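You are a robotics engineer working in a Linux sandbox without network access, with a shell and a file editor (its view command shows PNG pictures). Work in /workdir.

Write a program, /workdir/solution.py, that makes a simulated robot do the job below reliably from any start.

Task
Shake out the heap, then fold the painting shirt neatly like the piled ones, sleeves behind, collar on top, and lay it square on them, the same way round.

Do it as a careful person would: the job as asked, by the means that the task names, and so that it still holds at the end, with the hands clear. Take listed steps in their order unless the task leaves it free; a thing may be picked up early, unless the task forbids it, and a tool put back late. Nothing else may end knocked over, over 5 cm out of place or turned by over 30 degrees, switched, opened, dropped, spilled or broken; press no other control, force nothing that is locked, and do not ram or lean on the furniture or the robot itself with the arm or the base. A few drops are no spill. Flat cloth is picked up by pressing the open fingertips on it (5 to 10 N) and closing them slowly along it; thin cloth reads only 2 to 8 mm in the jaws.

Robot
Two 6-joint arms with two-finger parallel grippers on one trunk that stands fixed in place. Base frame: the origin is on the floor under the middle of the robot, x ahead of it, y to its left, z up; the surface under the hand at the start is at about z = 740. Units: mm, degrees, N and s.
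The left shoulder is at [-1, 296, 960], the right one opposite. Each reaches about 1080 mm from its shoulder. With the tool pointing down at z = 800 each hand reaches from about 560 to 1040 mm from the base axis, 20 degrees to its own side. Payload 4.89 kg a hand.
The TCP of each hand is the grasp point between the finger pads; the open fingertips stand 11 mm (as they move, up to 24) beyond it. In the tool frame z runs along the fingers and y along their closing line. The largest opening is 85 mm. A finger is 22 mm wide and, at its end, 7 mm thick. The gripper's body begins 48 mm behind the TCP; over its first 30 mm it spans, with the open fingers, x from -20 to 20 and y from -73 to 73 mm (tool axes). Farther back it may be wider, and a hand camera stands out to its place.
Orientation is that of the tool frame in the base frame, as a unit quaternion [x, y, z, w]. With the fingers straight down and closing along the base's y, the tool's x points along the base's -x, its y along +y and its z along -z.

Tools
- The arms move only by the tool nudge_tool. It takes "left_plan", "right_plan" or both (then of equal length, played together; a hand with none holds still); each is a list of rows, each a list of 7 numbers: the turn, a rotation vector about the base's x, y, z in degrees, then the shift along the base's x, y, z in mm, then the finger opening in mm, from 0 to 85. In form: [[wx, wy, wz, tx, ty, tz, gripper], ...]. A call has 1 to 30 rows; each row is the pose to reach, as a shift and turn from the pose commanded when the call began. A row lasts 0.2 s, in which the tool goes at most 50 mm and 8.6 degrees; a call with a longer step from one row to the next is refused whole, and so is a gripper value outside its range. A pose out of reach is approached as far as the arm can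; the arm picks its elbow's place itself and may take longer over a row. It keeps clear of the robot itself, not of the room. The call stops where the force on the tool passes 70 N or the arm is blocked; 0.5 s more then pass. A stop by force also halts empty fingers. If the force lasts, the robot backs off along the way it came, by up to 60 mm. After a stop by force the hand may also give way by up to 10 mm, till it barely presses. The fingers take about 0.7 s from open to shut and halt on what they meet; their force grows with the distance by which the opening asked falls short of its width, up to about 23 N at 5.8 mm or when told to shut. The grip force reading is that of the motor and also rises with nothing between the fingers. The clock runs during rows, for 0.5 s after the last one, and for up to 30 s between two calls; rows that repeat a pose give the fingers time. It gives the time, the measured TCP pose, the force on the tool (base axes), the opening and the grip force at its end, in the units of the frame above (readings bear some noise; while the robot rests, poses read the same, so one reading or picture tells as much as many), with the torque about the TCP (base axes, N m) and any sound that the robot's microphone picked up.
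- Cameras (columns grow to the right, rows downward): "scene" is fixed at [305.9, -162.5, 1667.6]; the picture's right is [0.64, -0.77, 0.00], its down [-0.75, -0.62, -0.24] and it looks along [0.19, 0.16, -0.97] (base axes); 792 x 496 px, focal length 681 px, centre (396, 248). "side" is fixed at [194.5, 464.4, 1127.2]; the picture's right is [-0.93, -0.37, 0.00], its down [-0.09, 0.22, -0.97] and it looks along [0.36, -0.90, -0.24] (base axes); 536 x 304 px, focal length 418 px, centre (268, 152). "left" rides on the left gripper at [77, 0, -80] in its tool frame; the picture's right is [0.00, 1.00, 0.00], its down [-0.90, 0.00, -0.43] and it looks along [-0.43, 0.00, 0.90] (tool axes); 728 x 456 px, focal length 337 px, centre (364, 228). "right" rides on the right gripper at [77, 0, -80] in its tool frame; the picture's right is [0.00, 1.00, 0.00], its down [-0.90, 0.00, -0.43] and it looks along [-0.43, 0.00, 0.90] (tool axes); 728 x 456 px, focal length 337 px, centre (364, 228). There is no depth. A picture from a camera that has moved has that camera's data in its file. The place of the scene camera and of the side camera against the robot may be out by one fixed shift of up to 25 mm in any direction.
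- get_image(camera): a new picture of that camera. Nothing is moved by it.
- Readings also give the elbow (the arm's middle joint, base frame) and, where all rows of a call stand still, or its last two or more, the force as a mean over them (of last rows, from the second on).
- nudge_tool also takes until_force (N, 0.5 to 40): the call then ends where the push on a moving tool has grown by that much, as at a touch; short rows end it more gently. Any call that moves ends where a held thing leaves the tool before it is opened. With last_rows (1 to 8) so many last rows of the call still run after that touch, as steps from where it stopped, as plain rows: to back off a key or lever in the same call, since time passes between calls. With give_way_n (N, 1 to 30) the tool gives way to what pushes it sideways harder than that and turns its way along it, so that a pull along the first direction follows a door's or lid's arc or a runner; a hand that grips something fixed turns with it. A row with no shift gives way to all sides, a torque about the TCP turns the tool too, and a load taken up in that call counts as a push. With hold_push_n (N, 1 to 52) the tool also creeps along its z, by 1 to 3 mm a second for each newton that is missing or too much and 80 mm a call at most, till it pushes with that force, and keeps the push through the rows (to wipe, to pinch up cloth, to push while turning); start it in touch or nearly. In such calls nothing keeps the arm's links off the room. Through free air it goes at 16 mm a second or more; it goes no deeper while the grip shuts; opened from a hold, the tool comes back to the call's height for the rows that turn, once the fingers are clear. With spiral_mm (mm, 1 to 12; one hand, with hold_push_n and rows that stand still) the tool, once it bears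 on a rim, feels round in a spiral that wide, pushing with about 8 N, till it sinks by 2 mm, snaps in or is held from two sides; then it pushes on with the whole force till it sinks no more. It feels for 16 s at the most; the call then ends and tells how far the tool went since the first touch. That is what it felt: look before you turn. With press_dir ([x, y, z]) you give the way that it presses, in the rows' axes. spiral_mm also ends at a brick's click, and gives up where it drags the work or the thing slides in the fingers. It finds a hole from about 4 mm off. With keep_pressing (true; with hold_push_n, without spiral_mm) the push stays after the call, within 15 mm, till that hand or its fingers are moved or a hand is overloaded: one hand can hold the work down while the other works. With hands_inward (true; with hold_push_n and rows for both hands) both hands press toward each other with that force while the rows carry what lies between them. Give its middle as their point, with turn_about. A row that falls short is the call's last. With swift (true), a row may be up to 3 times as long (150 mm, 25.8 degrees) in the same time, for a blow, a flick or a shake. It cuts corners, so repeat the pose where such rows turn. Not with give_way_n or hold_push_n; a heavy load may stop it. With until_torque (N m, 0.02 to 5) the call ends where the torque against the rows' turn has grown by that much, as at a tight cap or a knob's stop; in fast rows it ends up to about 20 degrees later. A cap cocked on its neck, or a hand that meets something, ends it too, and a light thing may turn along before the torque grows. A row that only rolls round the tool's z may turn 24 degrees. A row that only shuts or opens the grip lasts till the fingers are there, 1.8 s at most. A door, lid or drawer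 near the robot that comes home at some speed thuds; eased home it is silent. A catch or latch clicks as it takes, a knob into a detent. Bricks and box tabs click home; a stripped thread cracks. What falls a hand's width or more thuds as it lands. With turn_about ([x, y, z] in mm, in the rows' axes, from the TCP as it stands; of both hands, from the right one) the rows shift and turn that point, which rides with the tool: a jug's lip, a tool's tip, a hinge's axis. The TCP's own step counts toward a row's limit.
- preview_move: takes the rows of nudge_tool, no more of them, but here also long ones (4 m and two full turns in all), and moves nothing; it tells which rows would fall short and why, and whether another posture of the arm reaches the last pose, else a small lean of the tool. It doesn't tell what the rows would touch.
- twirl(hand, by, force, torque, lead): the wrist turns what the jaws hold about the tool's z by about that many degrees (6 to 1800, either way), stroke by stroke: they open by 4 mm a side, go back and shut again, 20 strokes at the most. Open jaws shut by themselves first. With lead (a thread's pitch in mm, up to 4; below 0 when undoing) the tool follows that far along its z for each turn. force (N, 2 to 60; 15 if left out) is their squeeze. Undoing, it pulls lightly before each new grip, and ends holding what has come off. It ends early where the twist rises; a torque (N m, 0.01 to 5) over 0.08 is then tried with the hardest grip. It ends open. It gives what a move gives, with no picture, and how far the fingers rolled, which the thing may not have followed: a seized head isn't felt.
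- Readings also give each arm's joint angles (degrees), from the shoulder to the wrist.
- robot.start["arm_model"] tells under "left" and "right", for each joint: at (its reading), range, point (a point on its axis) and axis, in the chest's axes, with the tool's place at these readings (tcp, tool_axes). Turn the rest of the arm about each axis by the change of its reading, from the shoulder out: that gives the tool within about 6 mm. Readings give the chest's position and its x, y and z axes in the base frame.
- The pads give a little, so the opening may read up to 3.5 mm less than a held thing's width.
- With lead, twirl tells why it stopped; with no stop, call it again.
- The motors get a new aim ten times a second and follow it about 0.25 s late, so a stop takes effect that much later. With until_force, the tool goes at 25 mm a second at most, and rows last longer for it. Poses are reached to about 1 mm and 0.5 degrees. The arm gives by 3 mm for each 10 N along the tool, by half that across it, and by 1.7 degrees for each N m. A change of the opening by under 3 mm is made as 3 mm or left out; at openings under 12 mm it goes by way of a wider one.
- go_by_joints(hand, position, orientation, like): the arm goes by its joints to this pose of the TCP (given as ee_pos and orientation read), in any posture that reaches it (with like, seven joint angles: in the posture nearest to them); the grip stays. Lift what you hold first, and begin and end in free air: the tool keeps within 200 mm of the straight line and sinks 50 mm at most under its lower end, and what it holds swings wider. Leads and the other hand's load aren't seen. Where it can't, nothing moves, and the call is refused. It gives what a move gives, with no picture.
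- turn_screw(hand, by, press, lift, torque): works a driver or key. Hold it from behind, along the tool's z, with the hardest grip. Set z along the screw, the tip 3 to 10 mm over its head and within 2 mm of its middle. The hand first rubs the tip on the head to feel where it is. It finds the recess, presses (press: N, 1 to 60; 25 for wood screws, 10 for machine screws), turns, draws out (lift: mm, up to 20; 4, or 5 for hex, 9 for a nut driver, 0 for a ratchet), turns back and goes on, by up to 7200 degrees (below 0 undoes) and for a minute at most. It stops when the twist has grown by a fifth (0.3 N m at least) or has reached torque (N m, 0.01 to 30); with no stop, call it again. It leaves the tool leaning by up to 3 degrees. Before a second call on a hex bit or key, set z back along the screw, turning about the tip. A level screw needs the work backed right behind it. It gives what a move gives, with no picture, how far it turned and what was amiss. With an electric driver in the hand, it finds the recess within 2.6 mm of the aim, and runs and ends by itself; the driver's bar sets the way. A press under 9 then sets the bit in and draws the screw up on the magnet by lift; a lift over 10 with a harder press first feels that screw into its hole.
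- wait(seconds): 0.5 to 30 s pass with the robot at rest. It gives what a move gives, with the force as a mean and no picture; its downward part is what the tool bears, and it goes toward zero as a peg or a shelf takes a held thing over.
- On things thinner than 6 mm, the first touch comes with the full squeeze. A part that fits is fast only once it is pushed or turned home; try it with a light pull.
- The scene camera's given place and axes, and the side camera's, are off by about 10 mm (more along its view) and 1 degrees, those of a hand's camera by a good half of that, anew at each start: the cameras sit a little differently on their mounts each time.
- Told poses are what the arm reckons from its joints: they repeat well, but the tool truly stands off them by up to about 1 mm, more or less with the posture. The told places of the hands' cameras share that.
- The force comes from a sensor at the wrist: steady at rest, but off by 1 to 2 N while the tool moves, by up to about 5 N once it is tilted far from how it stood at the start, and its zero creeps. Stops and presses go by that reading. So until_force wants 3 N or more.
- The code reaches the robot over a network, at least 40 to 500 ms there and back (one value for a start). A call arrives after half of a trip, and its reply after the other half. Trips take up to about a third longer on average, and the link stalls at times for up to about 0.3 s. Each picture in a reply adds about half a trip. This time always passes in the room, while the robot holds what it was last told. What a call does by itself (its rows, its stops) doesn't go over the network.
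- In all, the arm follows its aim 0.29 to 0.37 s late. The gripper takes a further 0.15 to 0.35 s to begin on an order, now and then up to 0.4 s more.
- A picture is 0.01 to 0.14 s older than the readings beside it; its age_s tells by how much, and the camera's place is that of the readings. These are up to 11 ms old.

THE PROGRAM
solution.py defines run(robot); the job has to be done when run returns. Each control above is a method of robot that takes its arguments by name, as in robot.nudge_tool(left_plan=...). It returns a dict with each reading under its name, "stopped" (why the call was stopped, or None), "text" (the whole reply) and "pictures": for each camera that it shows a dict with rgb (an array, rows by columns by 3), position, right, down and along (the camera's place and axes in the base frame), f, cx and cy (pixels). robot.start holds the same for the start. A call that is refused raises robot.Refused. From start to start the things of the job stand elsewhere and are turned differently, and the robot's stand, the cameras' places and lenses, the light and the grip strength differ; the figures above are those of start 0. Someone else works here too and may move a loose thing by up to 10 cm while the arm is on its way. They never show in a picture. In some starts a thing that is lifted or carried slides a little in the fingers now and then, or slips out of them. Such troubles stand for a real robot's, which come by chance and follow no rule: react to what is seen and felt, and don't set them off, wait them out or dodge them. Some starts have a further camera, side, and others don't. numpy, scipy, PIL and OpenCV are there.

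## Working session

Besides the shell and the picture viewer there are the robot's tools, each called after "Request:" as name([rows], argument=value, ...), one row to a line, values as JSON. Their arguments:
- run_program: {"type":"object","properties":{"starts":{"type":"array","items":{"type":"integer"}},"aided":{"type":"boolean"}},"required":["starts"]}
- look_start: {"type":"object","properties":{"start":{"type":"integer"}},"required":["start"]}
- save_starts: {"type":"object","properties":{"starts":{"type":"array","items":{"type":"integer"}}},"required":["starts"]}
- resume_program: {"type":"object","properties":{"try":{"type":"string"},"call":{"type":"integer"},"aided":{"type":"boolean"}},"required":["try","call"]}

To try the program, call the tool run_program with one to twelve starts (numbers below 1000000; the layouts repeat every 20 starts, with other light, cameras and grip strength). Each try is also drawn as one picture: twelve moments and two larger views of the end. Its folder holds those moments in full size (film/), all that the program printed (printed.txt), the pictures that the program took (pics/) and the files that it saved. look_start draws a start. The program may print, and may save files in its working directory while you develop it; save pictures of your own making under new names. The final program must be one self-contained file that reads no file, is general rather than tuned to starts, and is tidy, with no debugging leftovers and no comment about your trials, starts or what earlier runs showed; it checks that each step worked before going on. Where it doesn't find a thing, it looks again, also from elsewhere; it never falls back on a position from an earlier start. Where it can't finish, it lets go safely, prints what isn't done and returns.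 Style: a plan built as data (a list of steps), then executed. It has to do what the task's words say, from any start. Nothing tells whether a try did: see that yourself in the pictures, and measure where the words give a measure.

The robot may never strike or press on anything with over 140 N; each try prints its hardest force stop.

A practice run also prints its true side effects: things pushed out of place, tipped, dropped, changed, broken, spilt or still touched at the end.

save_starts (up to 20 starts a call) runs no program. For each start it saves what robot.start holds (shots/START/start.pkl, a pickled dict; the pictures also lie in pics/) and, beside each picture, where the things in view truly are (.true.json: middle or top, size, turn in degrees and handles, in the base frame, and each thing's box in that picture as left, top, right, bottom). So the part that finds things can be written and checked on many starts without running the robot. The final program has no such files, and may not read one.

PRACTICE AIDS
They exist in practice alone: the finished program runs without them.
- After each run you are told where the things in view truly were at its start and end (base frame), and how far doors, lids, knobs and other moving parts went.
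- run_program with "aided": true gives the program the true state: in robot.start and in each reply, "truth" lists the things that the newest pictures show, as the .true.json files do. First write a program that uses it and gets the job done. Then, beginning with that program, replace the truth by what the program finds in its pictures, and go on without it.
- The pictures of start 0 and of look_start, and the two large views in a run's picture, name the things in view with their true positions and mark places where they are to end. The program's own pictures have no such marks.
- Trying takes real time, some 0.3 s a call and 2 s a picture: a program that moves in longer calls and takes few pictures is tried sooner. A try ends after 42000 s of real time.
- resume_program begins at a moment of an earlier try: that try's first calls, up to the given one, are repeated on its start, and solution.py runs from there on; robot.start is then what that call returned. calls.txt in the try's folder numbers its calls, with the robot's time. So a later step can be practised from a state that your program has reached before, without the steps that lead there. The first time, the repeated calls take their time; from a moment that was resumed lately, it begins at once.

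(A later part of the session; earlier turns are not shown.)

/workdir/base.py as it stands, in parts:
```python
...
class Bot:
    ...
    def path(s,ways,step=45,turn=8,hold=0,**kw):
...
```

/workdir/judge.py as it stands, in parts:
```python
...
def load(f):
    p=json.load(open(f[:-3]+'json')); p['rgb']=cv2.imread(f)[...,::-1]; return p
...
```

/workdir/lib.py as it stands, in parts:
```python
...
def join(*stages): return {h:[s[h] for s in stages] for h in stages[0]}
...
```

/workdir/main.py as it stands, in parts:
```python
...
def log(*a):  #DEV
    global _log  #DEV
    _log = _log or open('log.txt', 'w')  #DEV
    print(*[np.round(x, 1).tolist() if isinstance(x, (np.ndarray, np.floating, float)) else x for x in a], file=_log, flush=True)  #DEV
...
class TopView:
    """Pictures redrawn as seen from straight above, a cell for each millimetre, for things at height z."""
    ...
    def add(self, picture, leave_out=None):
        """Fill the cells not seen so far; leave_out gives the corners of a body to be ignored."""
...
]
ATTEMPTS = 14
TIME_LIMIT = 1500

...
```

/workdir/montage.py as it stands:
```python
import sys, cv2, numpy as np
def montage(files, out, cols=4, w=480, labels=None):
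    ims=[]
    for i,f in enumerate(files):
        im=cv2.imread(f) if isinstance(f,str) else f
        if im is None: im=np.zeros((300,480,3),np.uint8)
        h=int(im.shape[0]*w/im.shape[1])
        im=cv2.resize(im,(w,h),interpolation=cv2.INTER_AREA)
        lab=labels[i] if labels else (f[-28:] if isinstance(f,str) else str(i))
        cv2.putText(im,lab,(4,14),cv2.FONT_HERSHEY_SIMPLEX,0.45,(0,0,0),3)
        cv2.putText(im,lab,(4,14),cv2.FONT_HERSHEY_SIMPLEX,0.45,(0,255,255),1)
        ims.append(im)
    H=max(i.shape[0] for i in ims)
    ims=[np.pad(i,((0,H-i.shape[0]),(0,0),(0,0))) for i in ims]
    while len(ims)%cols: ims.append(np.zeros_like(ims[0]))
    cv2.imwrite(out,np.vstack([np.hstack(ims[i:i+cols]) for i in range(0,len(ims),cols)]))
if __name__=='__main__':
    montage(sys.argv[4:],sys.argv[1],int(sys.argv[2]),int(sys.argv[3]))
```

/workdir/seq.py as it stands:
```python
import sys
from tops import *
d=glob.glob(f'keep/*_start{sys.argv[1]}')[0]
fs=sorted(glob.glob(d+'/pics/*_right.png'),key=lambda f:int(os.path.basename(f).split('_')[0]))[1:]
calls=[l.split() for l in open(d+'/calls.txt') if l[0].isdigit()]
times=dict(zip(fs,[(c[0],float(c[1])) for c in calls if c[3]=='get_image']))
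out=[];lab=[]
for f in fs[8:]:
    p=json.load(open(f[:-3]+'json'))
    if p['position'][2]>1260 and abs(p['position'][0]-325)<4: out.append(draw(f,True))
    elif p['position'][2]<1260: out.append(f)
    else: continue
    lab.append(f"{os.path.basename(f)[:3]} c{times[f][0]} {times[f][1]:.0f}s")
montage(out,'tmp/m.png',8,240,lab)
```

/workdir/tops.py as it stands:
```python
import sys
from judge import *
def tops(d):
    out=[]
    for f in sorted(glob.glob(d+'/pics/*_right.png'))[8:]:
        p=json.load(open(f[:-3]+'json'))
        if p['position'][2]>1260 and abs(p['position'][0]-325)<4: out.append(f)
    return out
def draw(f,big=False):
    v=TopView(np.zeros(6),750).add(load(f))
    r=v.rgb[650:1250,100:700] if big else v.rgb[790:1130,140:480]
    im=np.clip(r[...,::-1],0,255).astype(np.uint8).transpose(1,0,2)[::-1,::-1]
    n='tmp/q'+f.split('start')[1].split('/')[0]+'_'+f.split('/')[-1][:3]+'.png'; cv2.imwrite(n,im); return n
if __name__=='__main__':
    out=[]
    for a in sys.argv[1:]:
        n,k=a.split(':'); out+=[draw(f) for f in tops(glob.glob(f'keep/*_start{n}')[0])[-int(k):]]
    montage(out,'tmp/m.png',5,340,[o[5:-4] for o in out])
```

View /workdir/tmp/m.png

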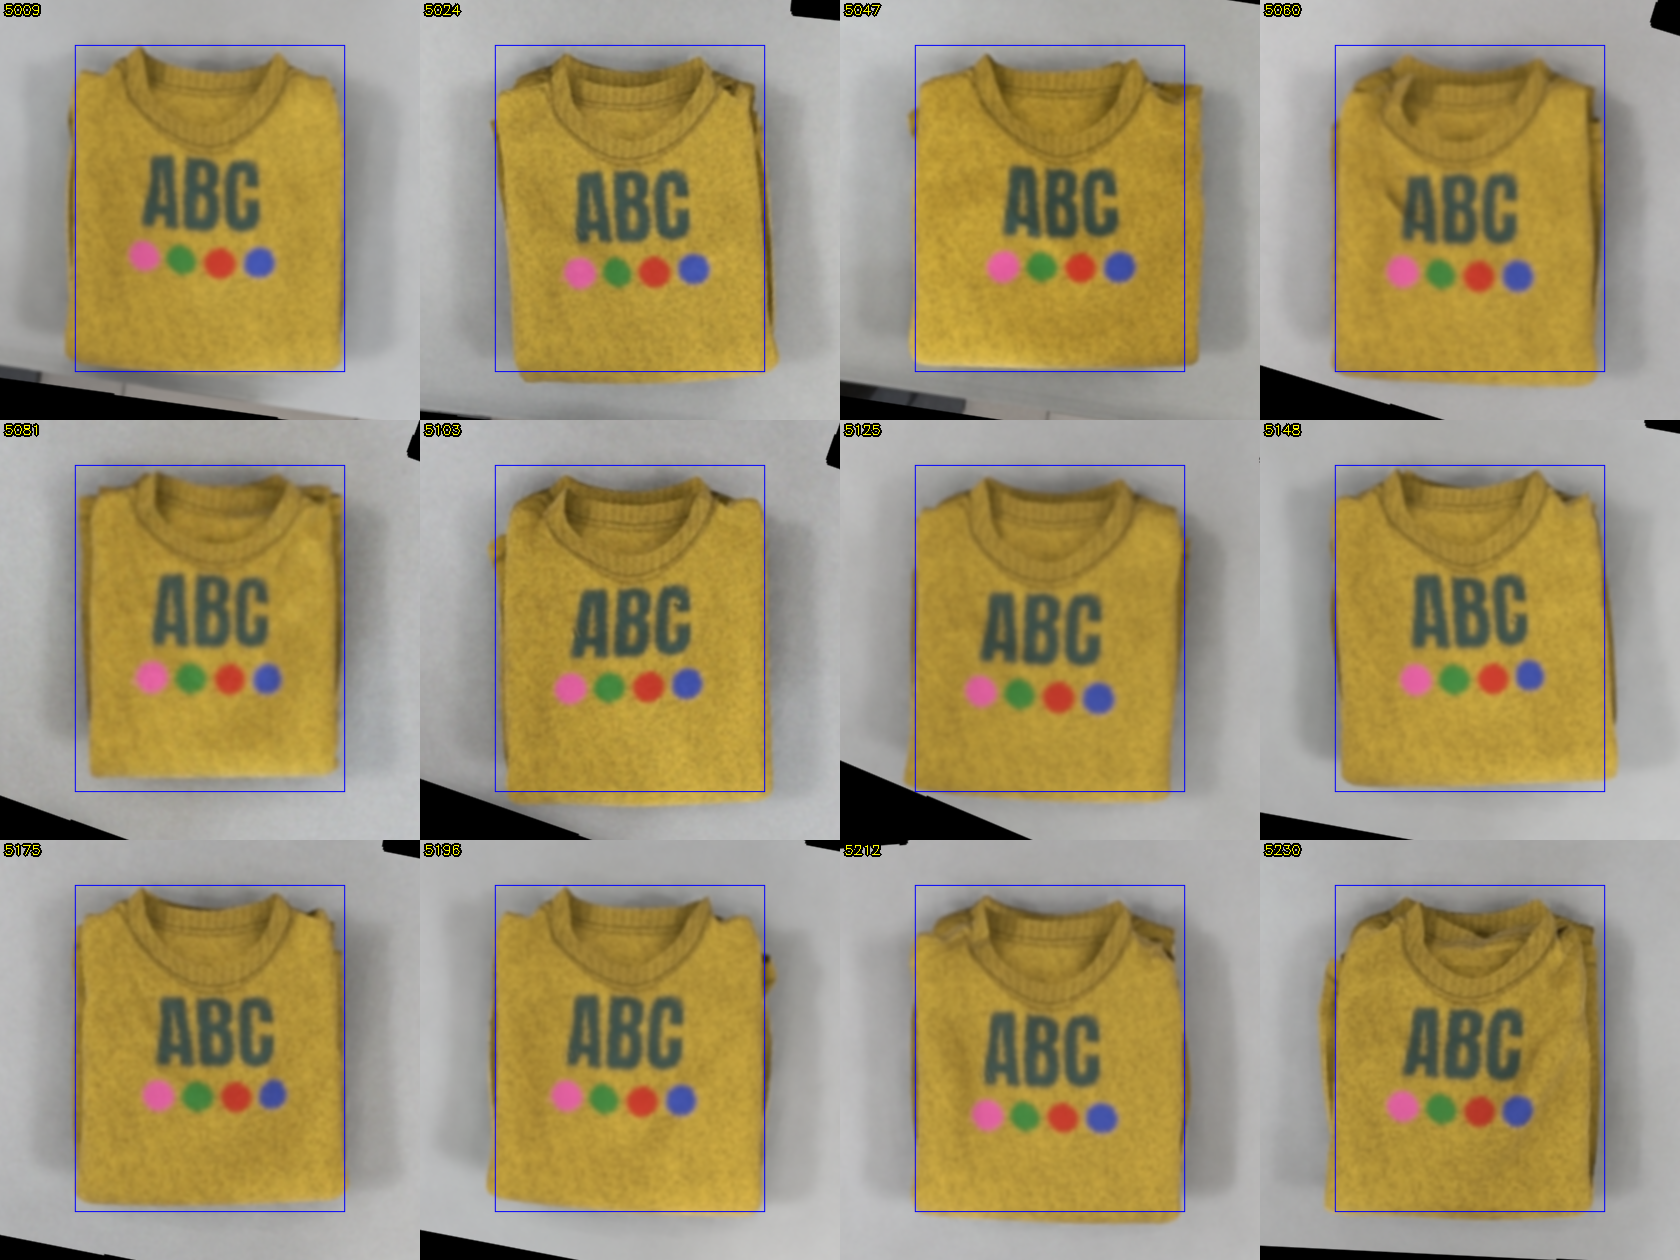

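```bash
cd /workdir && sed -i 's/montage(out,.tmp\/m.png.,8,240,lab)/montage(out,"tmp\/m.png",10,192,lab)/' seq.py && for n in 5047 5103 5148; do python3 seq.py $n; cp tmp/m.png tmp/m_$n.png; done; python3 - <<'EOF'
import cv2,numpy as np
cv2.imwrite('tmp/m.png',np.vstack([cv2.imread(f'tmp/m_{n}.png') for n in (5047,5103)]))
EOF
```

```text
(no output)
```

View /workdir/tmp/m.png

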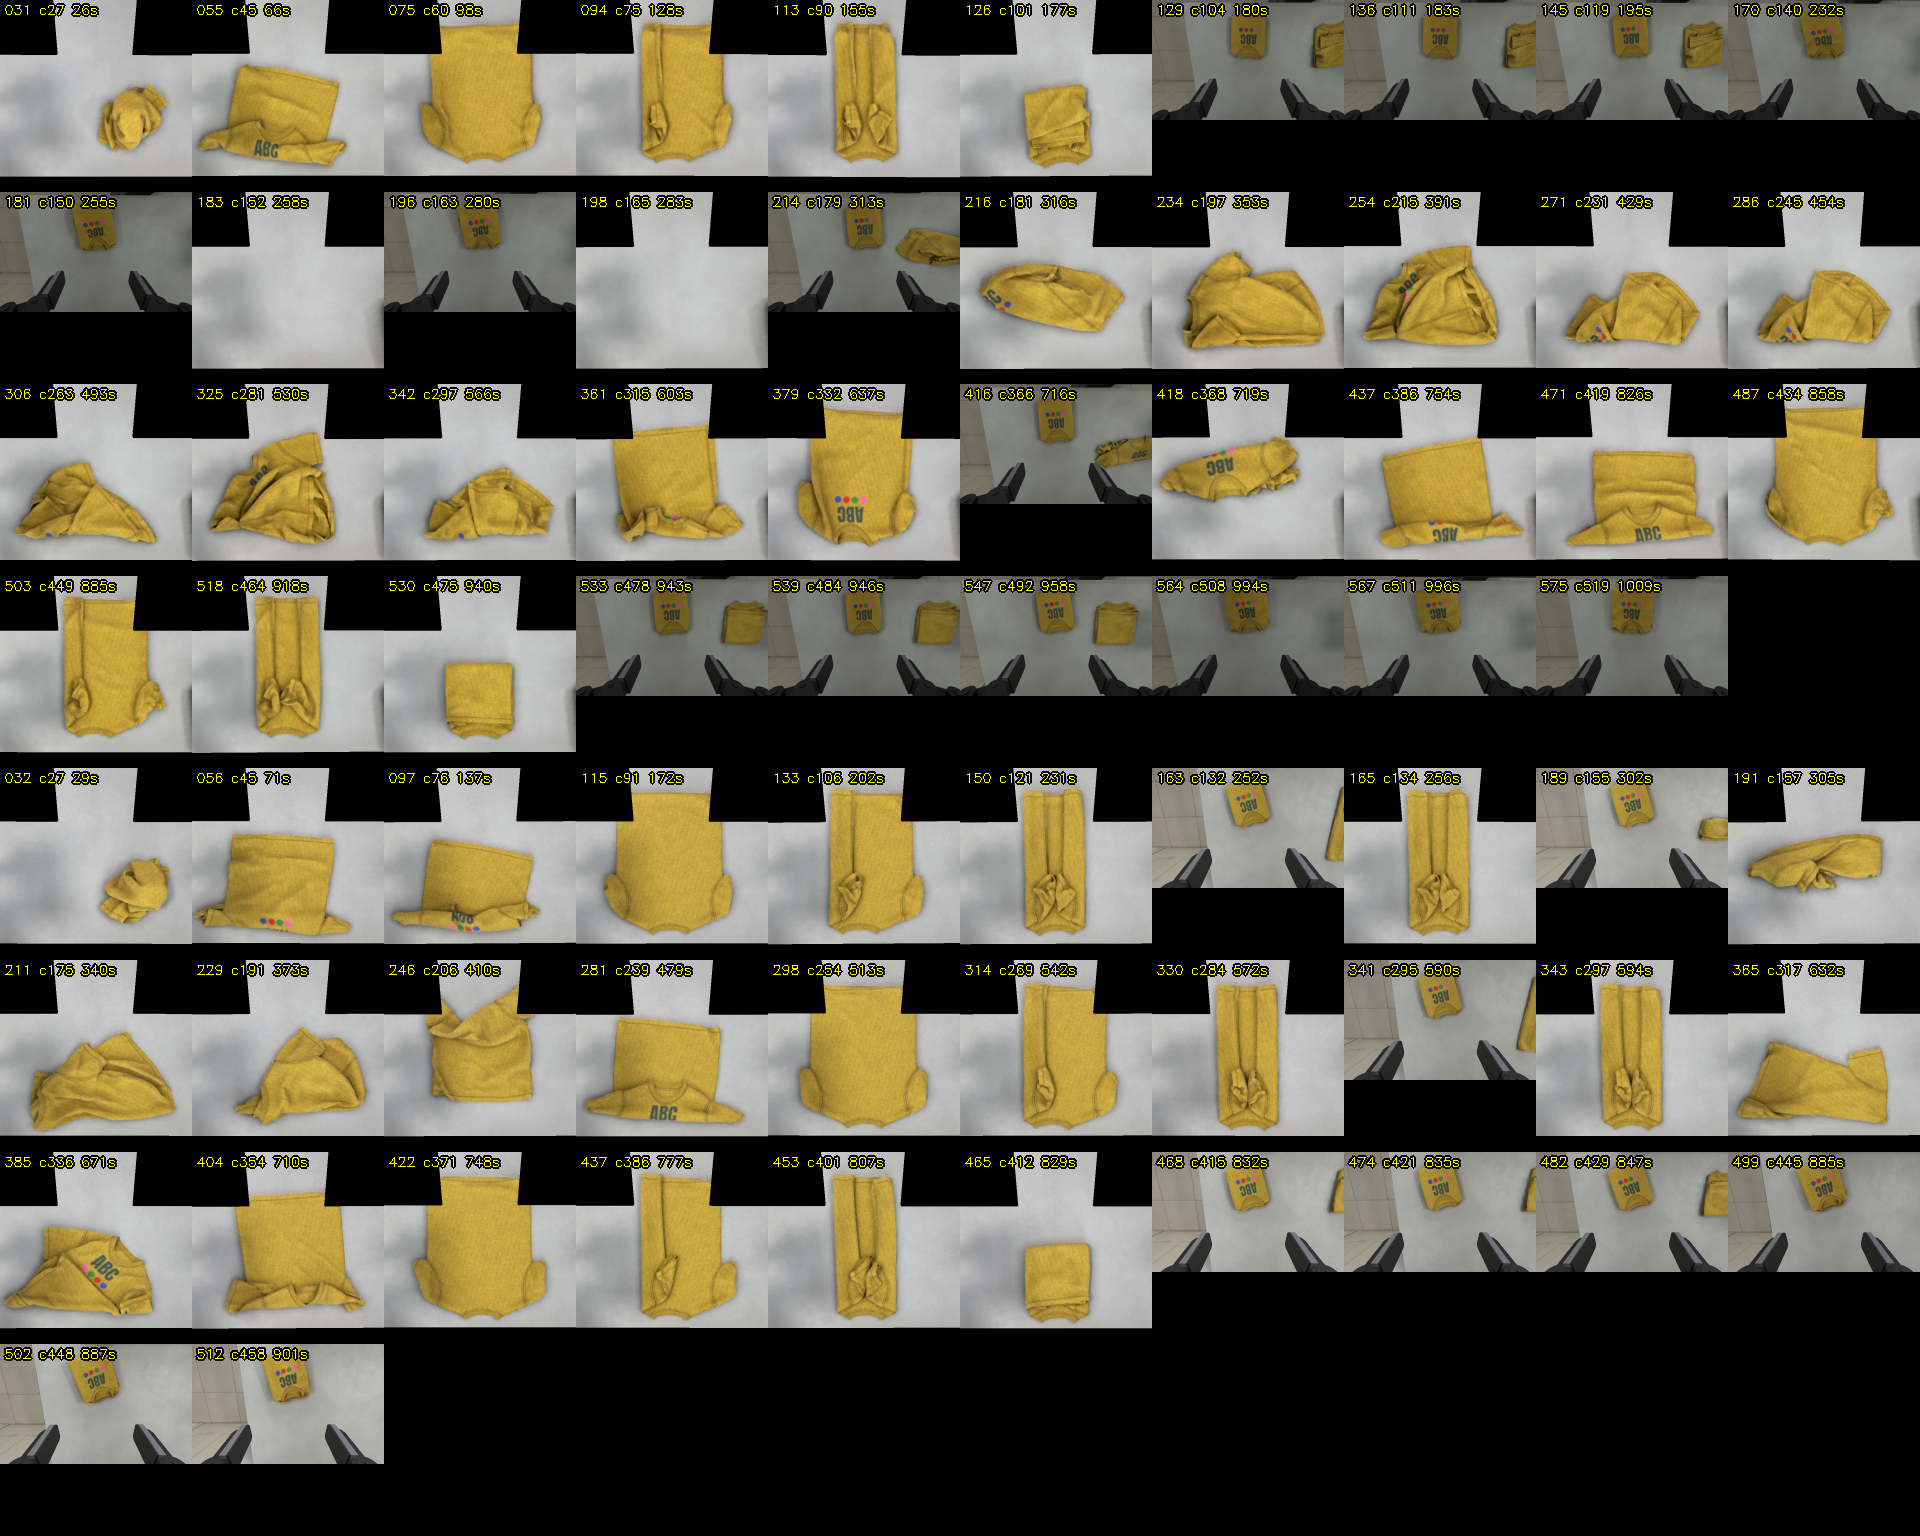

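View /workdir/tmp/m_5148.png

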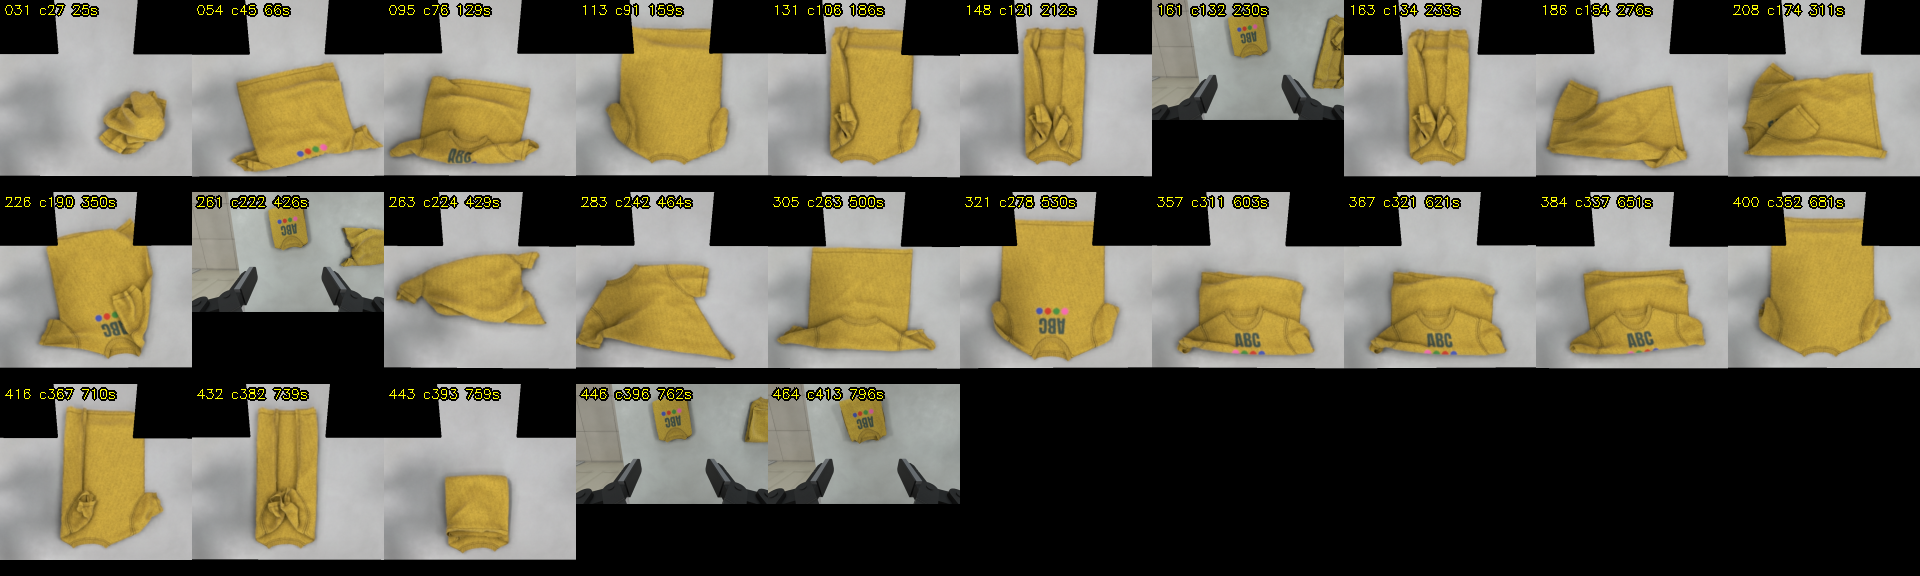

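```bash
cd /workdir && python3 - <<'EOF'
from judge import *
out=[];lab=[]
for n,fs in (('036_start5103',('115','150','165','298','330','343')),('035_start4198',('142','176','191','271','303','317')),('035_start4210',('136','171','185')),('036_start5148',('113','148','163'))):
    for f in fs:
        ps=[load(f'keep/{n}/pics/{f}_right.png')]
        nxt=f'keep/{n}/pics/{int(f)+2:03d}_right.png'
        if os.path.exists(nxt): ps=[load(nxt)]+ps
        v=TopView(np.zeros(6),747)
        for p in ps: v.add(p)
        r=v.rgb[760:1150,520:680]
        im=np.clip((r[...,::-1]-20)*1.3,0,255).astype(np.uint8).transpose(1,0,2)[::-1,::-1]
        out.append(np.ascontiguousarray(im)); lab.append(n[-4:]+' '+f)
montage(out,'tmp/m.png',3,560,lab)
EOF
```

```text
(no output)
```

View /workdir/tmp/m.png

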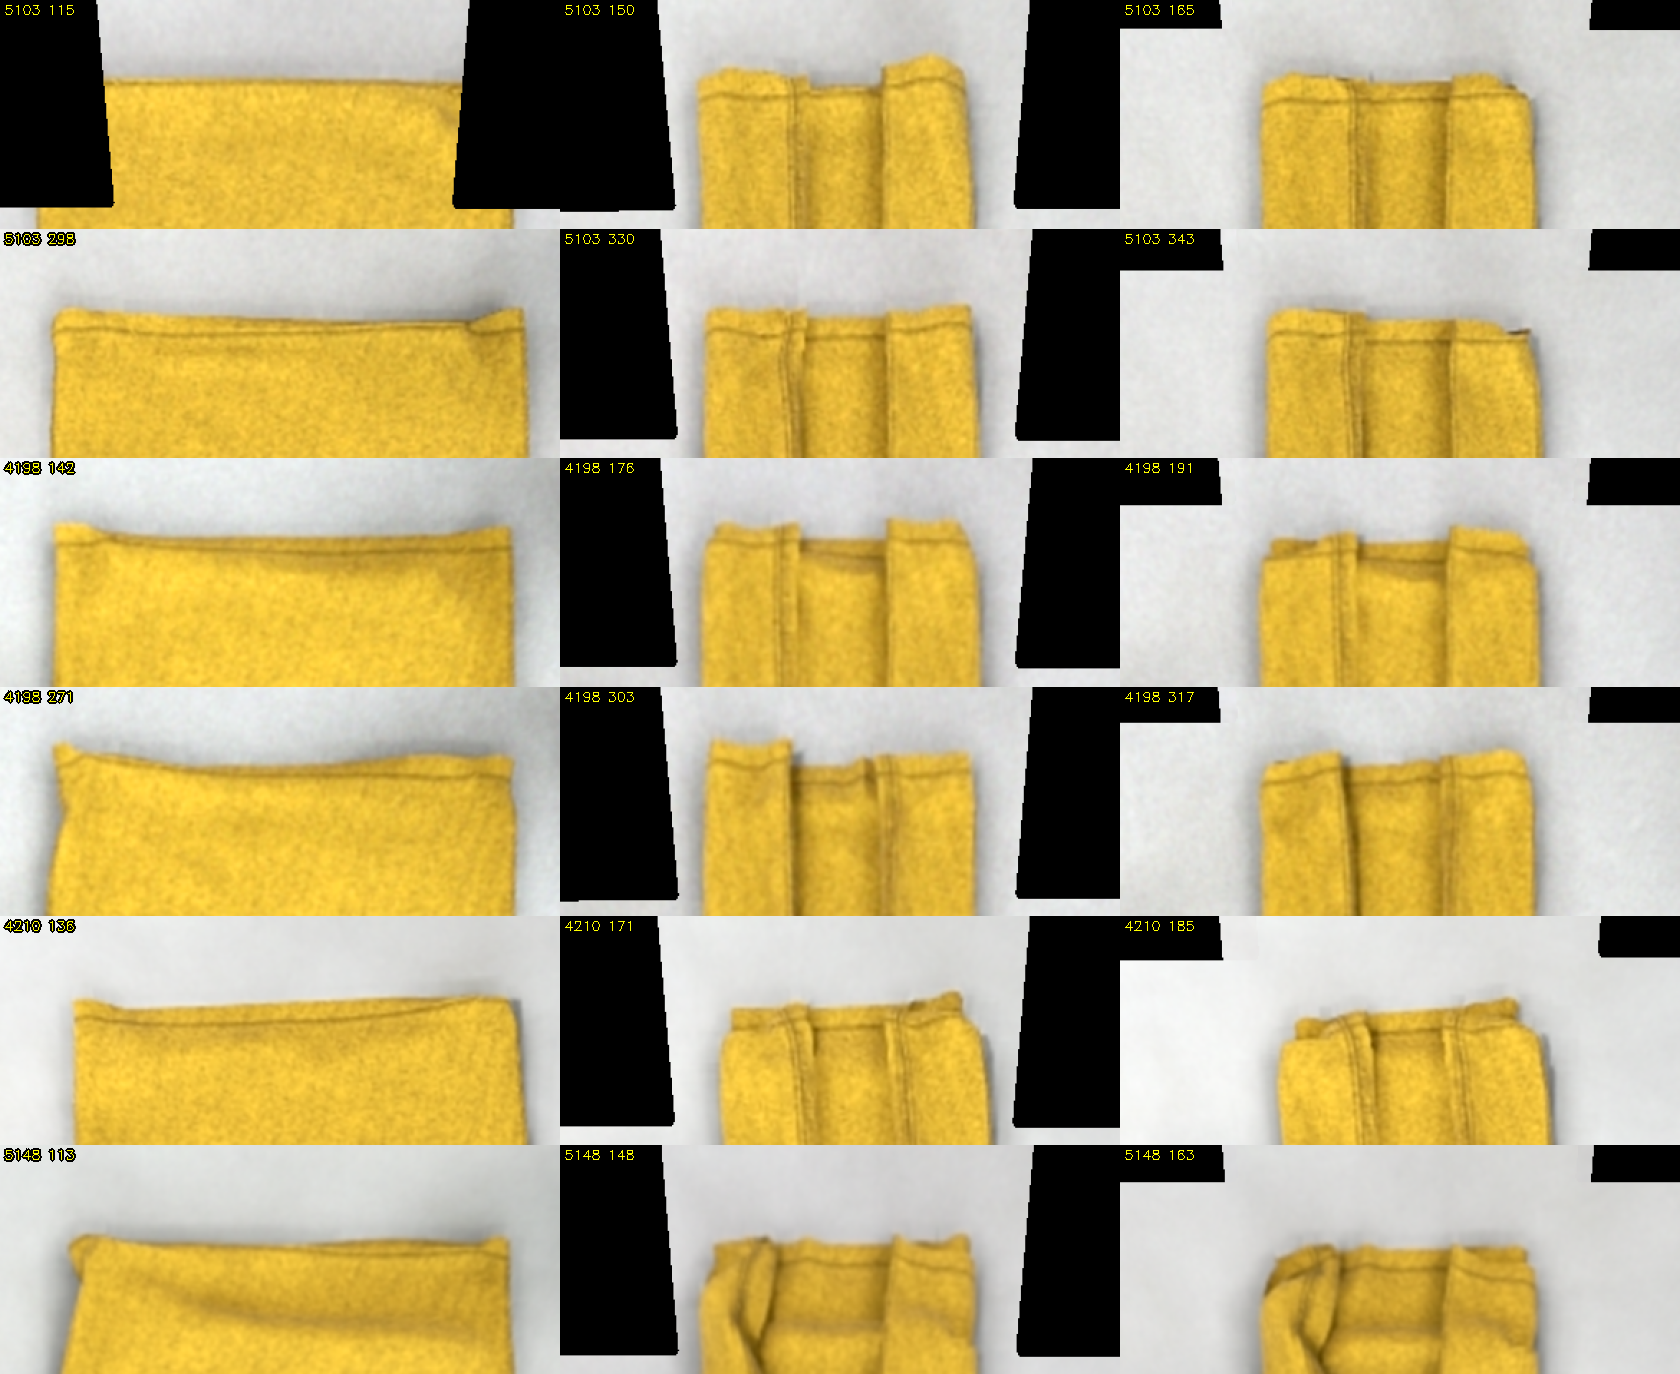

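```bash
cd /workdir && python3 - <<'EOF'
import glob,re,json
for d in sorted(glob.glob('runs/0[123]*_*')):
    try: L=open(d+'/log.txt').read().splitlines()
    except: continue
    out=[]
    for i,l in enumerate(L):
        if l.startswith('[taut]'):
            m=re.findall(r'[lr]:(\[[^\]]*\]) F(\[[^\]]*\]) g([0-9.]+)',l)
            if len(m)<2: continue
            p=[json.loads(x[0]) for x in m]; F=[json.loads(x[1]) for x in m]
            if p[0][2]>1180:
                l2=next((x for x in L[i+1:i+8] if x.startswith('[laid]')),'')
                m2=re.findall(r'[lr]:(\[[^\]]*\]) F(\[[^\]]*\]) g([0-9.]+)',l2)
                out.append(f"{'T' if 'asked' in l or 'push' in l else '-'}{p[0][1]-p[1][1]} F{(F[1][1]-F[0][1])/2:.1f} g{m[0][2]}/{m[1][2]}>"+'/'.join(x[2] for x in m2))
    if out and (d[5:8]>='029' or any(int(o[1:4])>295 for o in out)): print(d[5:],' | '.join(out))
EOF
grep -n "HEM_WIDTH - [0-9]*)" main_v*.py | grep -i "shake\|taut" | cut -c1-160
```

```text
012_start0 T318 F3.7 g3.6/3.1>3.1/3.1
013_start1 T324 F3.5 g2.0/2.0>2.0/2.0
014_start1 T337 F3.7 g1.6/1.6>1.6/1.6
015_start1 T330 F3.0 g2.0/1.6>2.0/1.6
016_start1 T300 F3.2 g3.2/2.8>2.8/2.8
029_start20 -292 F0.0 g3.1/2.5>3.1/2.5
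029_start31 -292 F0.6 g1.8/2.8>1.8/2.8
029_start42 -291 F0.7 g2.0/2.8>2.0/2.4
029_start50 -291 F0.8 g2.3/2.3>2.3/2.3
029_start58 -292 F0.6 g2.0/1.2>2.0/0.8
029_start59 -292 F0.7 g2.3/2.0>2.3/2.0
029_start65 -292 F0.8 g2.0/2.3>2.0/2.3
029_start69 -292 F0.9 g1.9/1.9>1.9/1.9
029_start73 -292 F0.8 g2.3/2.0>2.3/2.0
029_start76 -292 F0.0 g1.9/2.4>1.9/2.4
029_start87 -292 F0.5 g2.0/2.0>2.0/2.0
029_start97 -292 F0.8 g2.5/1.5>2.5/1.5
030_start241 -292 F1.1 g1.7/2.3>1.3/2.3 | -292 F0.6 g2.3/2.0>2.3/2.0
030_start43 -291 F0.4 g2.5/1.5>2.5/1.5
030_start44 -292 F0.7 g1.9/2.2>1.9/2.2
030_start46 -292 F1.3 g2.1/2.1>2.1/2.1
030_start47 -291 F0.9 g2.0/2.4>2.0/2.4
030_start48 -292 F0.7 g2.0/2.8>2.0/2.8
030_start49 -292 F0.5 g2.3/2.3>2.3/2.3
030_start52 -291 F0.7 g2.3/3.2>2.3/3.2
030_start54 -292 F0.8 g2.3/2.3>2.3/2.3
030_start62 -292 F1.1 g2.3/2.3>2.3/2.3 | -292 F1.0 g1.6/3.6>1.6/3.6 | -291 F0.6 g2.3/2.3>2.3/2.3
030_start93 -292 F0.1 g1.5/2.5>1.2/2.5 | -292 F0.5 g2.5/2.0>2.5/2.0
030_start95 -290 F0.9 g1.5/2.1>1.5/2.1
031_start34 -292 F0.6 g1.6/2.4>1.6/2.4
031_start51 -292 F0.7 g2.3/2.8>2.3/2.8 | -292 F0.8 g2.1/2.1>2.1/2.1
031_start53 -291 F0.1 g2.3/3.2>2.3/3.2 | -292 F0.6 g1.6/2.3>1.6/2.3 | -291 F1.4 g2.3/2.9>2.3/2.3
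031_start60 -292 F0.6 g2.4/2.4>2.4/2.4 | -292 F0.1 g2.4/2.4>2.4/2.4
031_start67 -292 F0.4 g1.5/2.1>1.5/2.1 | -291 F0.5 g1.5/2.4>1.5/2.4
031_start70 -291 F1.2 g1.9/3.2>1.9/3.2
031_start72 -290 F1.4 g2.5/2.5>2.5/2.5 | -292 F0.5 g1.6/2.5>1.6/2.5
031_start74 -291 F0.9 g2.3/3.1>2.3/3.1
031_start78 -292 F0.8 g2.4/2.0>2.4/2.0
031_start79 -292 F0.6 g2.3/3.2>2.3/2.9 | -292 F0.6 g2.0/2.3>2.0/2.3
031_start85 -292 F1.1 g2.7/2.3>2.7/2.3 | -292 F1.4 g2.3/2.3>2.3/2.3 | -291 F1.0 g2.7/1.6>2.7/1.6 | -292 F1.1 g2.3/2.0>2.3/2.0 | -294 F0.7 g2.0/2.0>2.0/2.0
031_start96 -291 F1.2 g2.0/2.0>2.0/2.0
main_v1.py:643:        width = self.hang_and_shake(rolls, LENGTH + 25, HEM_WIDTH - 50, HEM_WIDTH - 20)
main_v10.py:775:        width = self.hang_and_shake(LENGTH + 25, HEM_WIDTH - 20)
main_v2.py:663:        width = self.hang_and_shake(LENGTH + 25, HEM_WIDTH - 50, HEM_WIDTH - 20)
main_v3.py:737:        width = self.hang_and_shake(LENGTH + 25, HEM_WIDTH - 20)
main_v4.py:750:        width = self.hang_and_shake(LENGTH + 25, HEM_WIDTH - 20)
main_v5.py:747:        width = self.hang_and_shake(LENGTH + 25, HEM_WIDTH - 20)
main_v6.py:748:        width = self.hang_and_shake(LENGTH + 25, HEM_WIDTH - 20)
main_v7.py:753:        width = self.hang_and_shake(LENGTH + 25, HEM_WIDTH - 20)
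main_v8.py:770:        width = self.hang_and_shake(LENGTH + 25, HEM_WIDTH - 20)
main_v9.py:770:        width = self.hang_and_shake(LENGTH + 25, HEM_WIDTH - 20)
```

```bash
cd /workdir && cp main.py main_v11.py && cp solution.py solution_036.py && sed -i 's/^ATTEMPTS = 14$/ATTEMPTS = 20/; s/^TIME_LIMIT = 1500$/TIME_LIMIT = 2200/' main.py && grep -v '#DEV' main.py > tmp/final.py && cp tmp/final.py solution.py && python3 -c "import solution" && diff solution_036.py solution.py; grep -nE "open\(|imwrite|truth|log\(|DEV|print\(" solution.py; awk 'length>120' solution.py; tail -42 solution.py
```

```text
1062,1063c1062,1063
< ATTEMPTS = 14
< TIME_LIMIT = 1500
---
> ATTEMPTS = 20
> TIME_LIMIT = 2200
422:        shade = np.log(self.rgb[..., 0] + 5)
1087:    print(f'Not done: {failure}')
            self.follow()


# What is to be done, how, and the step from which to go on if it fails.
PLAN = [
    ('find the pile', Job.find_pile, (), 0),
    ('shake the shirt out and spread it face down', Job.spread_out, (), 1),
    ('fold in the left side', Job.fold_side, (1,), 1),
    ('fold in the right side', Job.fold_side, (-1,), 1),
    ('fold the hem up to the collar', Job.fold_in_half, (), 1),
    ('have the pile in reach of both hands', Job.bring_pile_in_reach, (), 5),
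    ('lay the shirt on the pile', Job.stack, (), 1),
    ('check that it lies square', Job.check_stack, (), 1),
    ('have the pile back in its place', Job.put_pile_back, (), 8),
    ('clear the hands', Job.clear_hands, (), 9),
]
ATTEMPTS = 20
TIME_LIMIT = 2200


def run(robot):
    job, step, remedy = Job(robot), 0, None
    for _ in range(ATTEMPTS):
        try:
            if remedy:
                remedy()
            for step, (name, action, arguments, _) in enumerate(PLAN[step:], step):
                action(job, *arguments)
            return
        except (Trouble, robot.Refused) as trouble:
            name, _, _, again_from = PLAN[step]
            failure = f'{name} ({trouble})'
            if isinstance(trouble, Missed) and job.misses < 2:
                remedy = job.try_again
            else:
                step, remedy = again_from, job.start_over if again_from == 1 else job.let_go
        if job.arms.reading['time'] > TIME_LIMIT:
            break
    for action in (job.let_go, job.put_pile_back, job.clear_hands):
        with suppress(Trouble, robot.Refused):
            action()
    print(f'Not done: {failure}')
```

Request:
run_program(starts=[6002,6026,6051,6073,6094,6117,6138,6159,6163,6187,6208,6229])

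```text
start 6002: the program ran to its end; ended at 261 s after 152 calls; force stops 0; side effects: none; picture: runs/037_start6002/film.png
truly, at the start (base frame, mm): yellow painting shirt middle [417.0, -129.0, 772.0], its own corners (two of the hem, then the upper outer ends) [[496.0, -124.0, 741.0], [424.0, -133.0, 741.0], [368.0, -31.0, 741.0], [472.0, -206.0, 741.0]], the middle of its top edge [333.0, -107.0, 745.0], 20% lying open; folded painting shirt middle [403.0, -513.0, 771.0], turned -56.0 degrees; folded painting shirt middle [408.0, -508.0, 750.0], turned -59.0 degrees
truly, at the end (base frame, mm): yellow painting shirt middle [389.0, -515.0, 794.0], its own corners (two of the hem, then the upper outer ends) [[434.0, -438.0, 790.0], [488.0, -508.0, 788.0], [441.0, -554.0, 797.0], [375.0, -489.0, 795.0]], the middle of its top edge [486.0, -459.0, 783.0], 29% lying open; folded painting shirt middle [407.0, -511.0, 771.0], turned -56.0 degrees; folded painting shirt middle [411.0, -506.0, 750.0], turned -59.0 degrees

start 6026: the program ran to its end; ended at 323 s after 176 calls; force stops 0; side effects: none; picture: runs/037_start6026/film.png
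truly, at the start (base frame, mm): yellow painting shirt middle [417.0, -129.0, 772.0], its own corners (two of the hem, then the upper outer ends) [[496.0, -125.0, 741.0], [424.0, -133.0, 741.0], [368.0, -31.0, 741.0], [472.0, -206.0, 741.0]], the middle of its top edge [333.0, -107.0, 745.0], 20% lying open; folded painting shirt middle [372.0, -481.0, 771.0], turned -102.0 degrees; folded painting shirt middle [381.0, -483.0, 750.0], turned -105.0 degrees
truly, at the end (base frame, mm): yellow painting shirt middle [353.0, -472.0, 795.0], its own corners (two of the hem, then the upper outer ends) [[455.0, -445.0, 789.0], [445.0, -519.0, 791.0], [351.0, -512.0, 798.0], [367.0, -421.0, 790.0]], the middle of its top edge [460.0, -482.0, 786.0], 27% lying open; folded painting shirt middle [370.0, -476.0, 771.0], turned -98.0 degrees; folded painting shirt middle [379.0, -483.0, 750.0], turned -100.0 degrees

start 6051: the program ran to its end; ended at 275 s after 151 calls; force stops 0; side effects: none; picture: runs/037_start6051/film.png
truly, at the start (base frame, mm): yellow painting shirt middle [423.0, -111.0, 772.0], its own corners (two of the hem, then the upper outer ends) [[344.0, -115.0, 741.0], [416.0, -107.0, 741.0], [472.0, -209.0, 741.0], [368.0, -34.0, 741.0]], the middle of its top edge [507.0, -133.0, 745.0], 20% lying open; folded painting shirt middle [405.0, -538.0, 771.0], turned -121.0 degrees; folded painting shirt middle [414.0, -535.0, 750.0], turned -123.0 degrees
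truly, at the end (base frame, mm): yellow painting shirt middle [396.0, -521.0, 794.0], its own corners (two of the hem, then the upper outer ends) [[512.0, -514.0, 794.0], [463.0, -612.0, 791.0], [385.0, -557.0, 796.0], [406.0, -482.0, 789.0]], the middle of its top edge [496.0, -569.0, 783.0], 29% lying open; folded painting shirt middle [415.0, -534.0, 771.0], turned -118.0 degrees; folded painting shirt middle [422.0, -532.0, 750.0], turned -119.0 degrees

start 6073: the program ran to its end; ended at 204 s after 122 calls; force stops 0; side effects: none; picture: runs/037_start6073/film.png
truly, at the start (base frame, mm): yellow painting shirt middle [423.0, -111.0, 772.0], its own corners (two of the hem, then the upper outer ends) [[344.0, -115.0, 741.0], [416.0, -107.0, 741.0], [472.0, -209.0, 741.0], [368.0, -34.0, 741.0]], the middle of its top edge [507.0, -133.0, 745.0], 20% lying open; folded painting shirt middle [356.0, -520.0, 771.0], turned -69.0 degrees; folded painting shirt middle [364.0, -512.0, 750.0], turned -72.0 degrees
truly, at the end (base frame, mm): yellow painting shirt middle [329.0, -525.0, 795.0], its own corners (two of the hem, then the upper outer ends) [[401.0, -451.0, 792.0], [432.0, -536.0, 795.0], [357.0, -566.0, 791.0], [332.0, -479.0, 794.0]], the middle of its top edge [428.0, -487.0, 784.0], 27% lying open; folded painting shirt middle [356.0, -520.0, 771.0], turned -69.0 degrees; folded painting shirt middle [364.0, -512.0, 750.0], turned -72.0 degrees

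start 6094: the program ran to its end; ended at 274 s after 152 calls; force stops 0; side effects: none; picture: runs/037_start6094/film.png
truly, at the start (base frame, mm): yellow painting shirt middle [417.0, -29.0, 772.0], its own corners (two of the hem, then the upper outer ends) [[496.0, -25.0, 741.0], [424.0, -33.0, 741.0], [368.0, 69.0, 741.0], [472.0, -106.0, 741.0]], the middle of its top edge [333.0, -7.0, 745.0], 20% lying open; folded painting shirt middle [369.0, -368.0, 771.0], turned -78.0 degrees; folded painting shirt middle [379.0, -356.0, 750.0], turned -81.0 degrees
truly, at the end (base frame, mm): yellow painting shirt middle [345.0, -373.0, 795.0], its own corners (two of the hem, then the upper outer ends) [[428.0, -316.0, 790.0], [444.0, -383.0, 790.0], [376.0, -416.0, 790.0], [328.0, -344.0, 797.0]], the middle of its top edge [452.0, -345.0, 784.0], 28% lying open; folded painting shirt middle [371.0, -368.0, 771.0], turned -78.0 degrees; folded painting shirt middle [381.0, -356.0, 750.0], turned -81.0 degrees

start 6117: the program ran to its end; ended at 312 s after 178 calls; force stops 0; side effects: none; picture: runs/037_start6117/film.png
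truly, at the start (base frame, mm): yellow painting shirt middle [417.0, -129.0, 772.0], its own corners (two of the hem, then the upper outer ends) [[496.0, -124.0, 741.0], [424.0, -133.0, 741.0], [368.0, -31.0, 741.0], [472.0, -206.0, 741.0]], the middle of its top edge [333.0, -107.0, 745.0], 20% lying open; folded painting shirt middle [358.0, -544.0, 771.0], turned -75.0 degrees; folded painting shirt middle [368.0, -532.0, 750.0], turned -77.0 degrees
truly, at the end (base frame, mm): yellow painting shirt middle [335.0, -549.0, 794.0], its own corners (two of the hem, then the upper outer ends) [[393.0, -467.0, 793.0], [438.0, -553.0, 790.0], [365.0, -596.0, 790.0], [315.0, -520.0, 798.0]], the middle of its top edge [437.0, -516.0, 783.0], 28% lying open; folded painting shirt middle [362.0, -543.0, 771.0], turned -74.0 degrees; folded painting shirt middle [372.0, -531.0, 750.0], turned -77.0 degrees

start 6138: the program ran to its end; ended at 625 s after 366 calls; force stops 0; side effects: none; picture: runs/037_start6138/film.png
truly, at the start (base frame, mm): yellow painting shirt middle [417.0, -229.0, 772.0], its own corners (two of the hem, then the upper outer ends) [[496.0, -224.0, 741.0], [424.0, -233.0, 741.0], [368.0, -131.0, 741.0], [472.0, -306.0, 741.0]], the middle of its top edge [333.0, -207.0, 745.0], 20% lying open; folded painting shirt middle [400.0, -629.0, 771.0], turned -80.0 degrees; folded painting shirt middle [411.0, -617.0, 750.0], turned -82.0 degrees
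truly, at the end (base frame, mm): yellow painting shirt middle [377.0, -630.0, 796.0], its own corners (two of the hem, then the upper outer ends) [[467.0, -575.0, 787.0], [461.0, -680.0, 789.0], [398.0, -676.0, 792.0], [382.0, -586.0, 790.0]], the middle of its top edge [483.0, -604.0, 783.0], 27% lying open; folded painting shirt middle [401.0, -625.0, 771.0], turned -81.0 degrees; folded painting shirt middle [411.0, -616.0, 750.0], turned -82.0 degrees

start 6159: the program ran to its end; ended at 304 s after 185 calls; force stops 0; side effects: none; picture: runs/037_start6159/film.png
truly, at the start (base frame, mm): yellow painting shirt middle [417.0, -229.0, 772.0], its own corners (two of the hem, then the upper outer ends) [[496.0, -225.0, 741.0], [424.0, -233.0, 741.0], [368.0, -131.0, 741.0], [472.0, -306.0, 741.0]], the middle of its top edge [333.0, -207.0, 745.0], 20% lying open; folded painting shirt middle [374.0, -635.0, 771.0], turned -118.0 degrees; folded painting shirt middle [382.0, -632.0, 750.0], turned -120.0 degrees
truly, at the end (base frame, mm): yellow painting shirt middle [369.0, -617.0, 794.0], its own corners (two of the hem, then the upper outer ends) [[468.0, -622.0, 790.0], [423.0, -696.0, 794.0], [350.0, -669.0, 794.0], [395.0, -575.0, 799.0]], the middle of its top edge [469.0, -670.0, 783.0], 29% lying open; folded painting shirt middle [387.0, -634.0, 771.0], turned -114.0 degrees; folded painting shirt middle [394.0, -632.0, 750.0], turned -115.0 degrees

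start 6163: the program ran to its end; ended at 277 s after 178 calls; force stops 0; side effects: none; picture: runs/037_start6163/film.png
truly, at the start (base frame, mm): yellow painting shirt middle [417.0, -129.0, 772.0], its own corners (two of the hem, then the upper outer ends) [[496.0, -125.0, 741.0], [424.0, -133.0, 741.0], [368.0, -31.0, 741.0], [472.0, -206.0, 741.0]], the middle of its top edge [333.0, -107.0, 745.0], 20% lying open; folded painting shirt middle [382.0, -561.0, 771.0], turned -75.0 degrees; folded painting shirt middle [391.0, -548.0, 750.0], turned -78.0 degrees
truly, at the end (base frame, mm): yellow painting shirt middle [369.0, -560.0, 794.0], its own corners (two of the hem, then the upper outer ends) [[462.0, -496.0, 798.0], [474.0, -567.0, 794.0], [368.0, -608.0, 791.0], [361.0, -519.0, 790.0]], the middle of its top edge [467.0, -540.0, 788.0], 27% lying open; folded painting shirt middle [382.0, -561.0, 771.0], turned -76.0 degrees; folded painting shirt middle [392.0, -551.0, 750.0], turned -78.0 degrees

start 6187: the program ran to its end; ended at 247 s after 148 calls; force stops 0; side effects: none; picture: runs/037_start6187/film.png
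truly, at the start (base frame, mm): yellow painting shirt middle [423.0, -111.0, 772.0], its own corners (two of the hem, then the upper outer ends) [[344.0, -115.0, 741.0], [416.0, -107.0, 741.0], [472.0, -209.0, 741.0], [368.0, -34.0, 741.0]], the middle of its top edge [507.0, -133.0, 745.0], 20% lying open; folded painting shirt middle [356.0, -473.0, 771.0], turned -92.0 degrees; folded painting shirt middle [366.0, -472.0, 750.0], turned -95.0 degrees
truly, at the end (base frame, mm): yellow painting shirt middle [346.0, -471.0, 795.0], its own corners (two of the hem, then the upper outer ends) [[449.0, -424.0, 795.0], [439.0, -515.0, 788.0], [355.0, -520.0, 794.0], [363.0, -433.0, 797.0]], the middle of its top edge [456.0, -478.0, 783.0], 28% lying open; folded painting shirt middle [359.0, -473.0, 771.0], turned -92.0 degrees; folded painting shirt middle [369.0, -472.0, 750.0], turned -95.0 degrees

start 6208: the program ran to its end; ended at 323 s after 153 calls; force stops 0; side effects: none; picture: runs/037_start6208/film.png
truly, at the start (base frame, mm): yellow painting shirt middle [417.0, -129.0, 772.0], its own corners (two of the hem, then the upper outer ends) [[496.0, -125.0, 741.0], [424.0, -133.0, 741.0], [368.0, -31.0, 741.0], [472.0, -206.0, 741.0]], the middle of its top edge [333.0, -107.0, 745.0], 20% lying open; folded painting shirt middle [394.0, -504.0, 771.0], turned -80.0 degrees; folded painting shirt middle [405.0, -492.0, 750.0], turned -83.0 degrees
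truly, at the end (base frame, mm): yellow painting shirt middle [380.0, -498.0, 795.0], its own corners (two of the hem, then the upper outer ends) [[471.0, -448.0, 791.0], [478.0, -516.0, 790.0], [397.0, -543.0, 797.0], [366.0, -452.0, 791.0]], the middle of its top edge [489.0, -480.0, 784.0], 28% lying open; folded painting shirt middle [396.0, -503.0, 771.0], turned -80.0 degrees; folded painting shirt middle [407.0, -491.0, 750.0], turned -83.0 degrees

start 6229: the program ran to its end; ended at 259 s after 151 calls; force stops 0; side effects: none; picture: runs/037_start6229/film.png
truly, at the start (base frame, mm): yellow painting shirt middle [417.0, -129.0, 772.0], its own corners (two of the hem, then the upper outer ends) [[496.0, -124.0, 741.0], [424.0, -133.0, 741.0], [368.0, -31.0, 741.0], [472.0, -206.0, 741.0]], the middle of its top edge [333.0, -107.0, 745.0], 20% lying open; folded painting shirt middle [329.0, -493.0, 771.0], turned -82.0 degrees; folded painting shirt middle [341.0, -483.0, 750.0], turned -85.0 degrees
truly, at the end (base frame, mm): yellow painting shirt middle [309.0, -497.0, 795.0], its own corners (two of the hem, then the upper outer ends) [[398.0, -431.0, 787.0], [412.0, -522.0, 790.0], [319.0, -550.0, 790.0], [295.0, -463.0, 797.0]], the middle of its top edge [418.0, -474.0, 783.0], 28% lying open; folded painting shirt middle [331.0, -493.0, 771.0], turned -82.0 degrees; folded painting shirt middle [342.0, -483.0, 750.0], turned -85.0 degrees
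```

```bash
cd /workdir && python3 judge.py 037; cp tmp/m.png tmp/m_037.png; for d in runs/037_*; do n=${d##*/}; mkdir -p keep/$n/pics; cp $d/pics/*_right.* keep/$n/pics/; cp $d/calls.txt keep/$n/; done; python3 seq.py 6138
```

```text
037_start6002 dots -6 +6 turn -4.0 u 2..229 v -94..105 size 227x199 collar 0.78 printed: ''
037_start6026 dots +3 -2 turn +2.0 u 12..234 v -95..95 size 222x190 collar 0.64 printed: ''
037_start6051 dots +6 +0 turn +1.3 u 11..236 v -97..101 size 225x198 collar 0.81 printed: ''
037_start6073 dots +13 +3 turn -0.2 u 11..240 v -93..98 size 230x191 collar 0.84 printed: ''
037_start6094 dots +7 -2 turn +3.3 u 9..242 v -96..96 size 233x192 collar 0.72 printed: ''
037_start6117 dots +1 +1 turn +4.1 u 8..240 v -101..97 size 233x198 collar 0.53 printed: ''
037_start6138 dots +3 -1 turn +2.5 u 9..239 v -98..95 size 229x193 collar 0.58 printed: ''
037_start6159 dots -2 +9 turn -2.4 u 9..237 v -89..100 size 227x190 collar 0.68 printed: ''
037_start6163 dots -1 +3 turn -3.4 u 6..224 v -88..96 size 218x185 collar 0.73 printed: ''
037_start6187 dots -6 +1 turn -1.9 u 3..225 v -98..97 size 222x195 collar 0.72 printed: ''
037_start6208 dots -5 +8 turn -2.0 u 5..227 v -88..99 size 223x186 collar 0.66 printed: ''
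037_start6229 dots +2 -1 turn +1.9 u 7..235 v -100..93 size 228x194 collar 0.78 printed: ''
```

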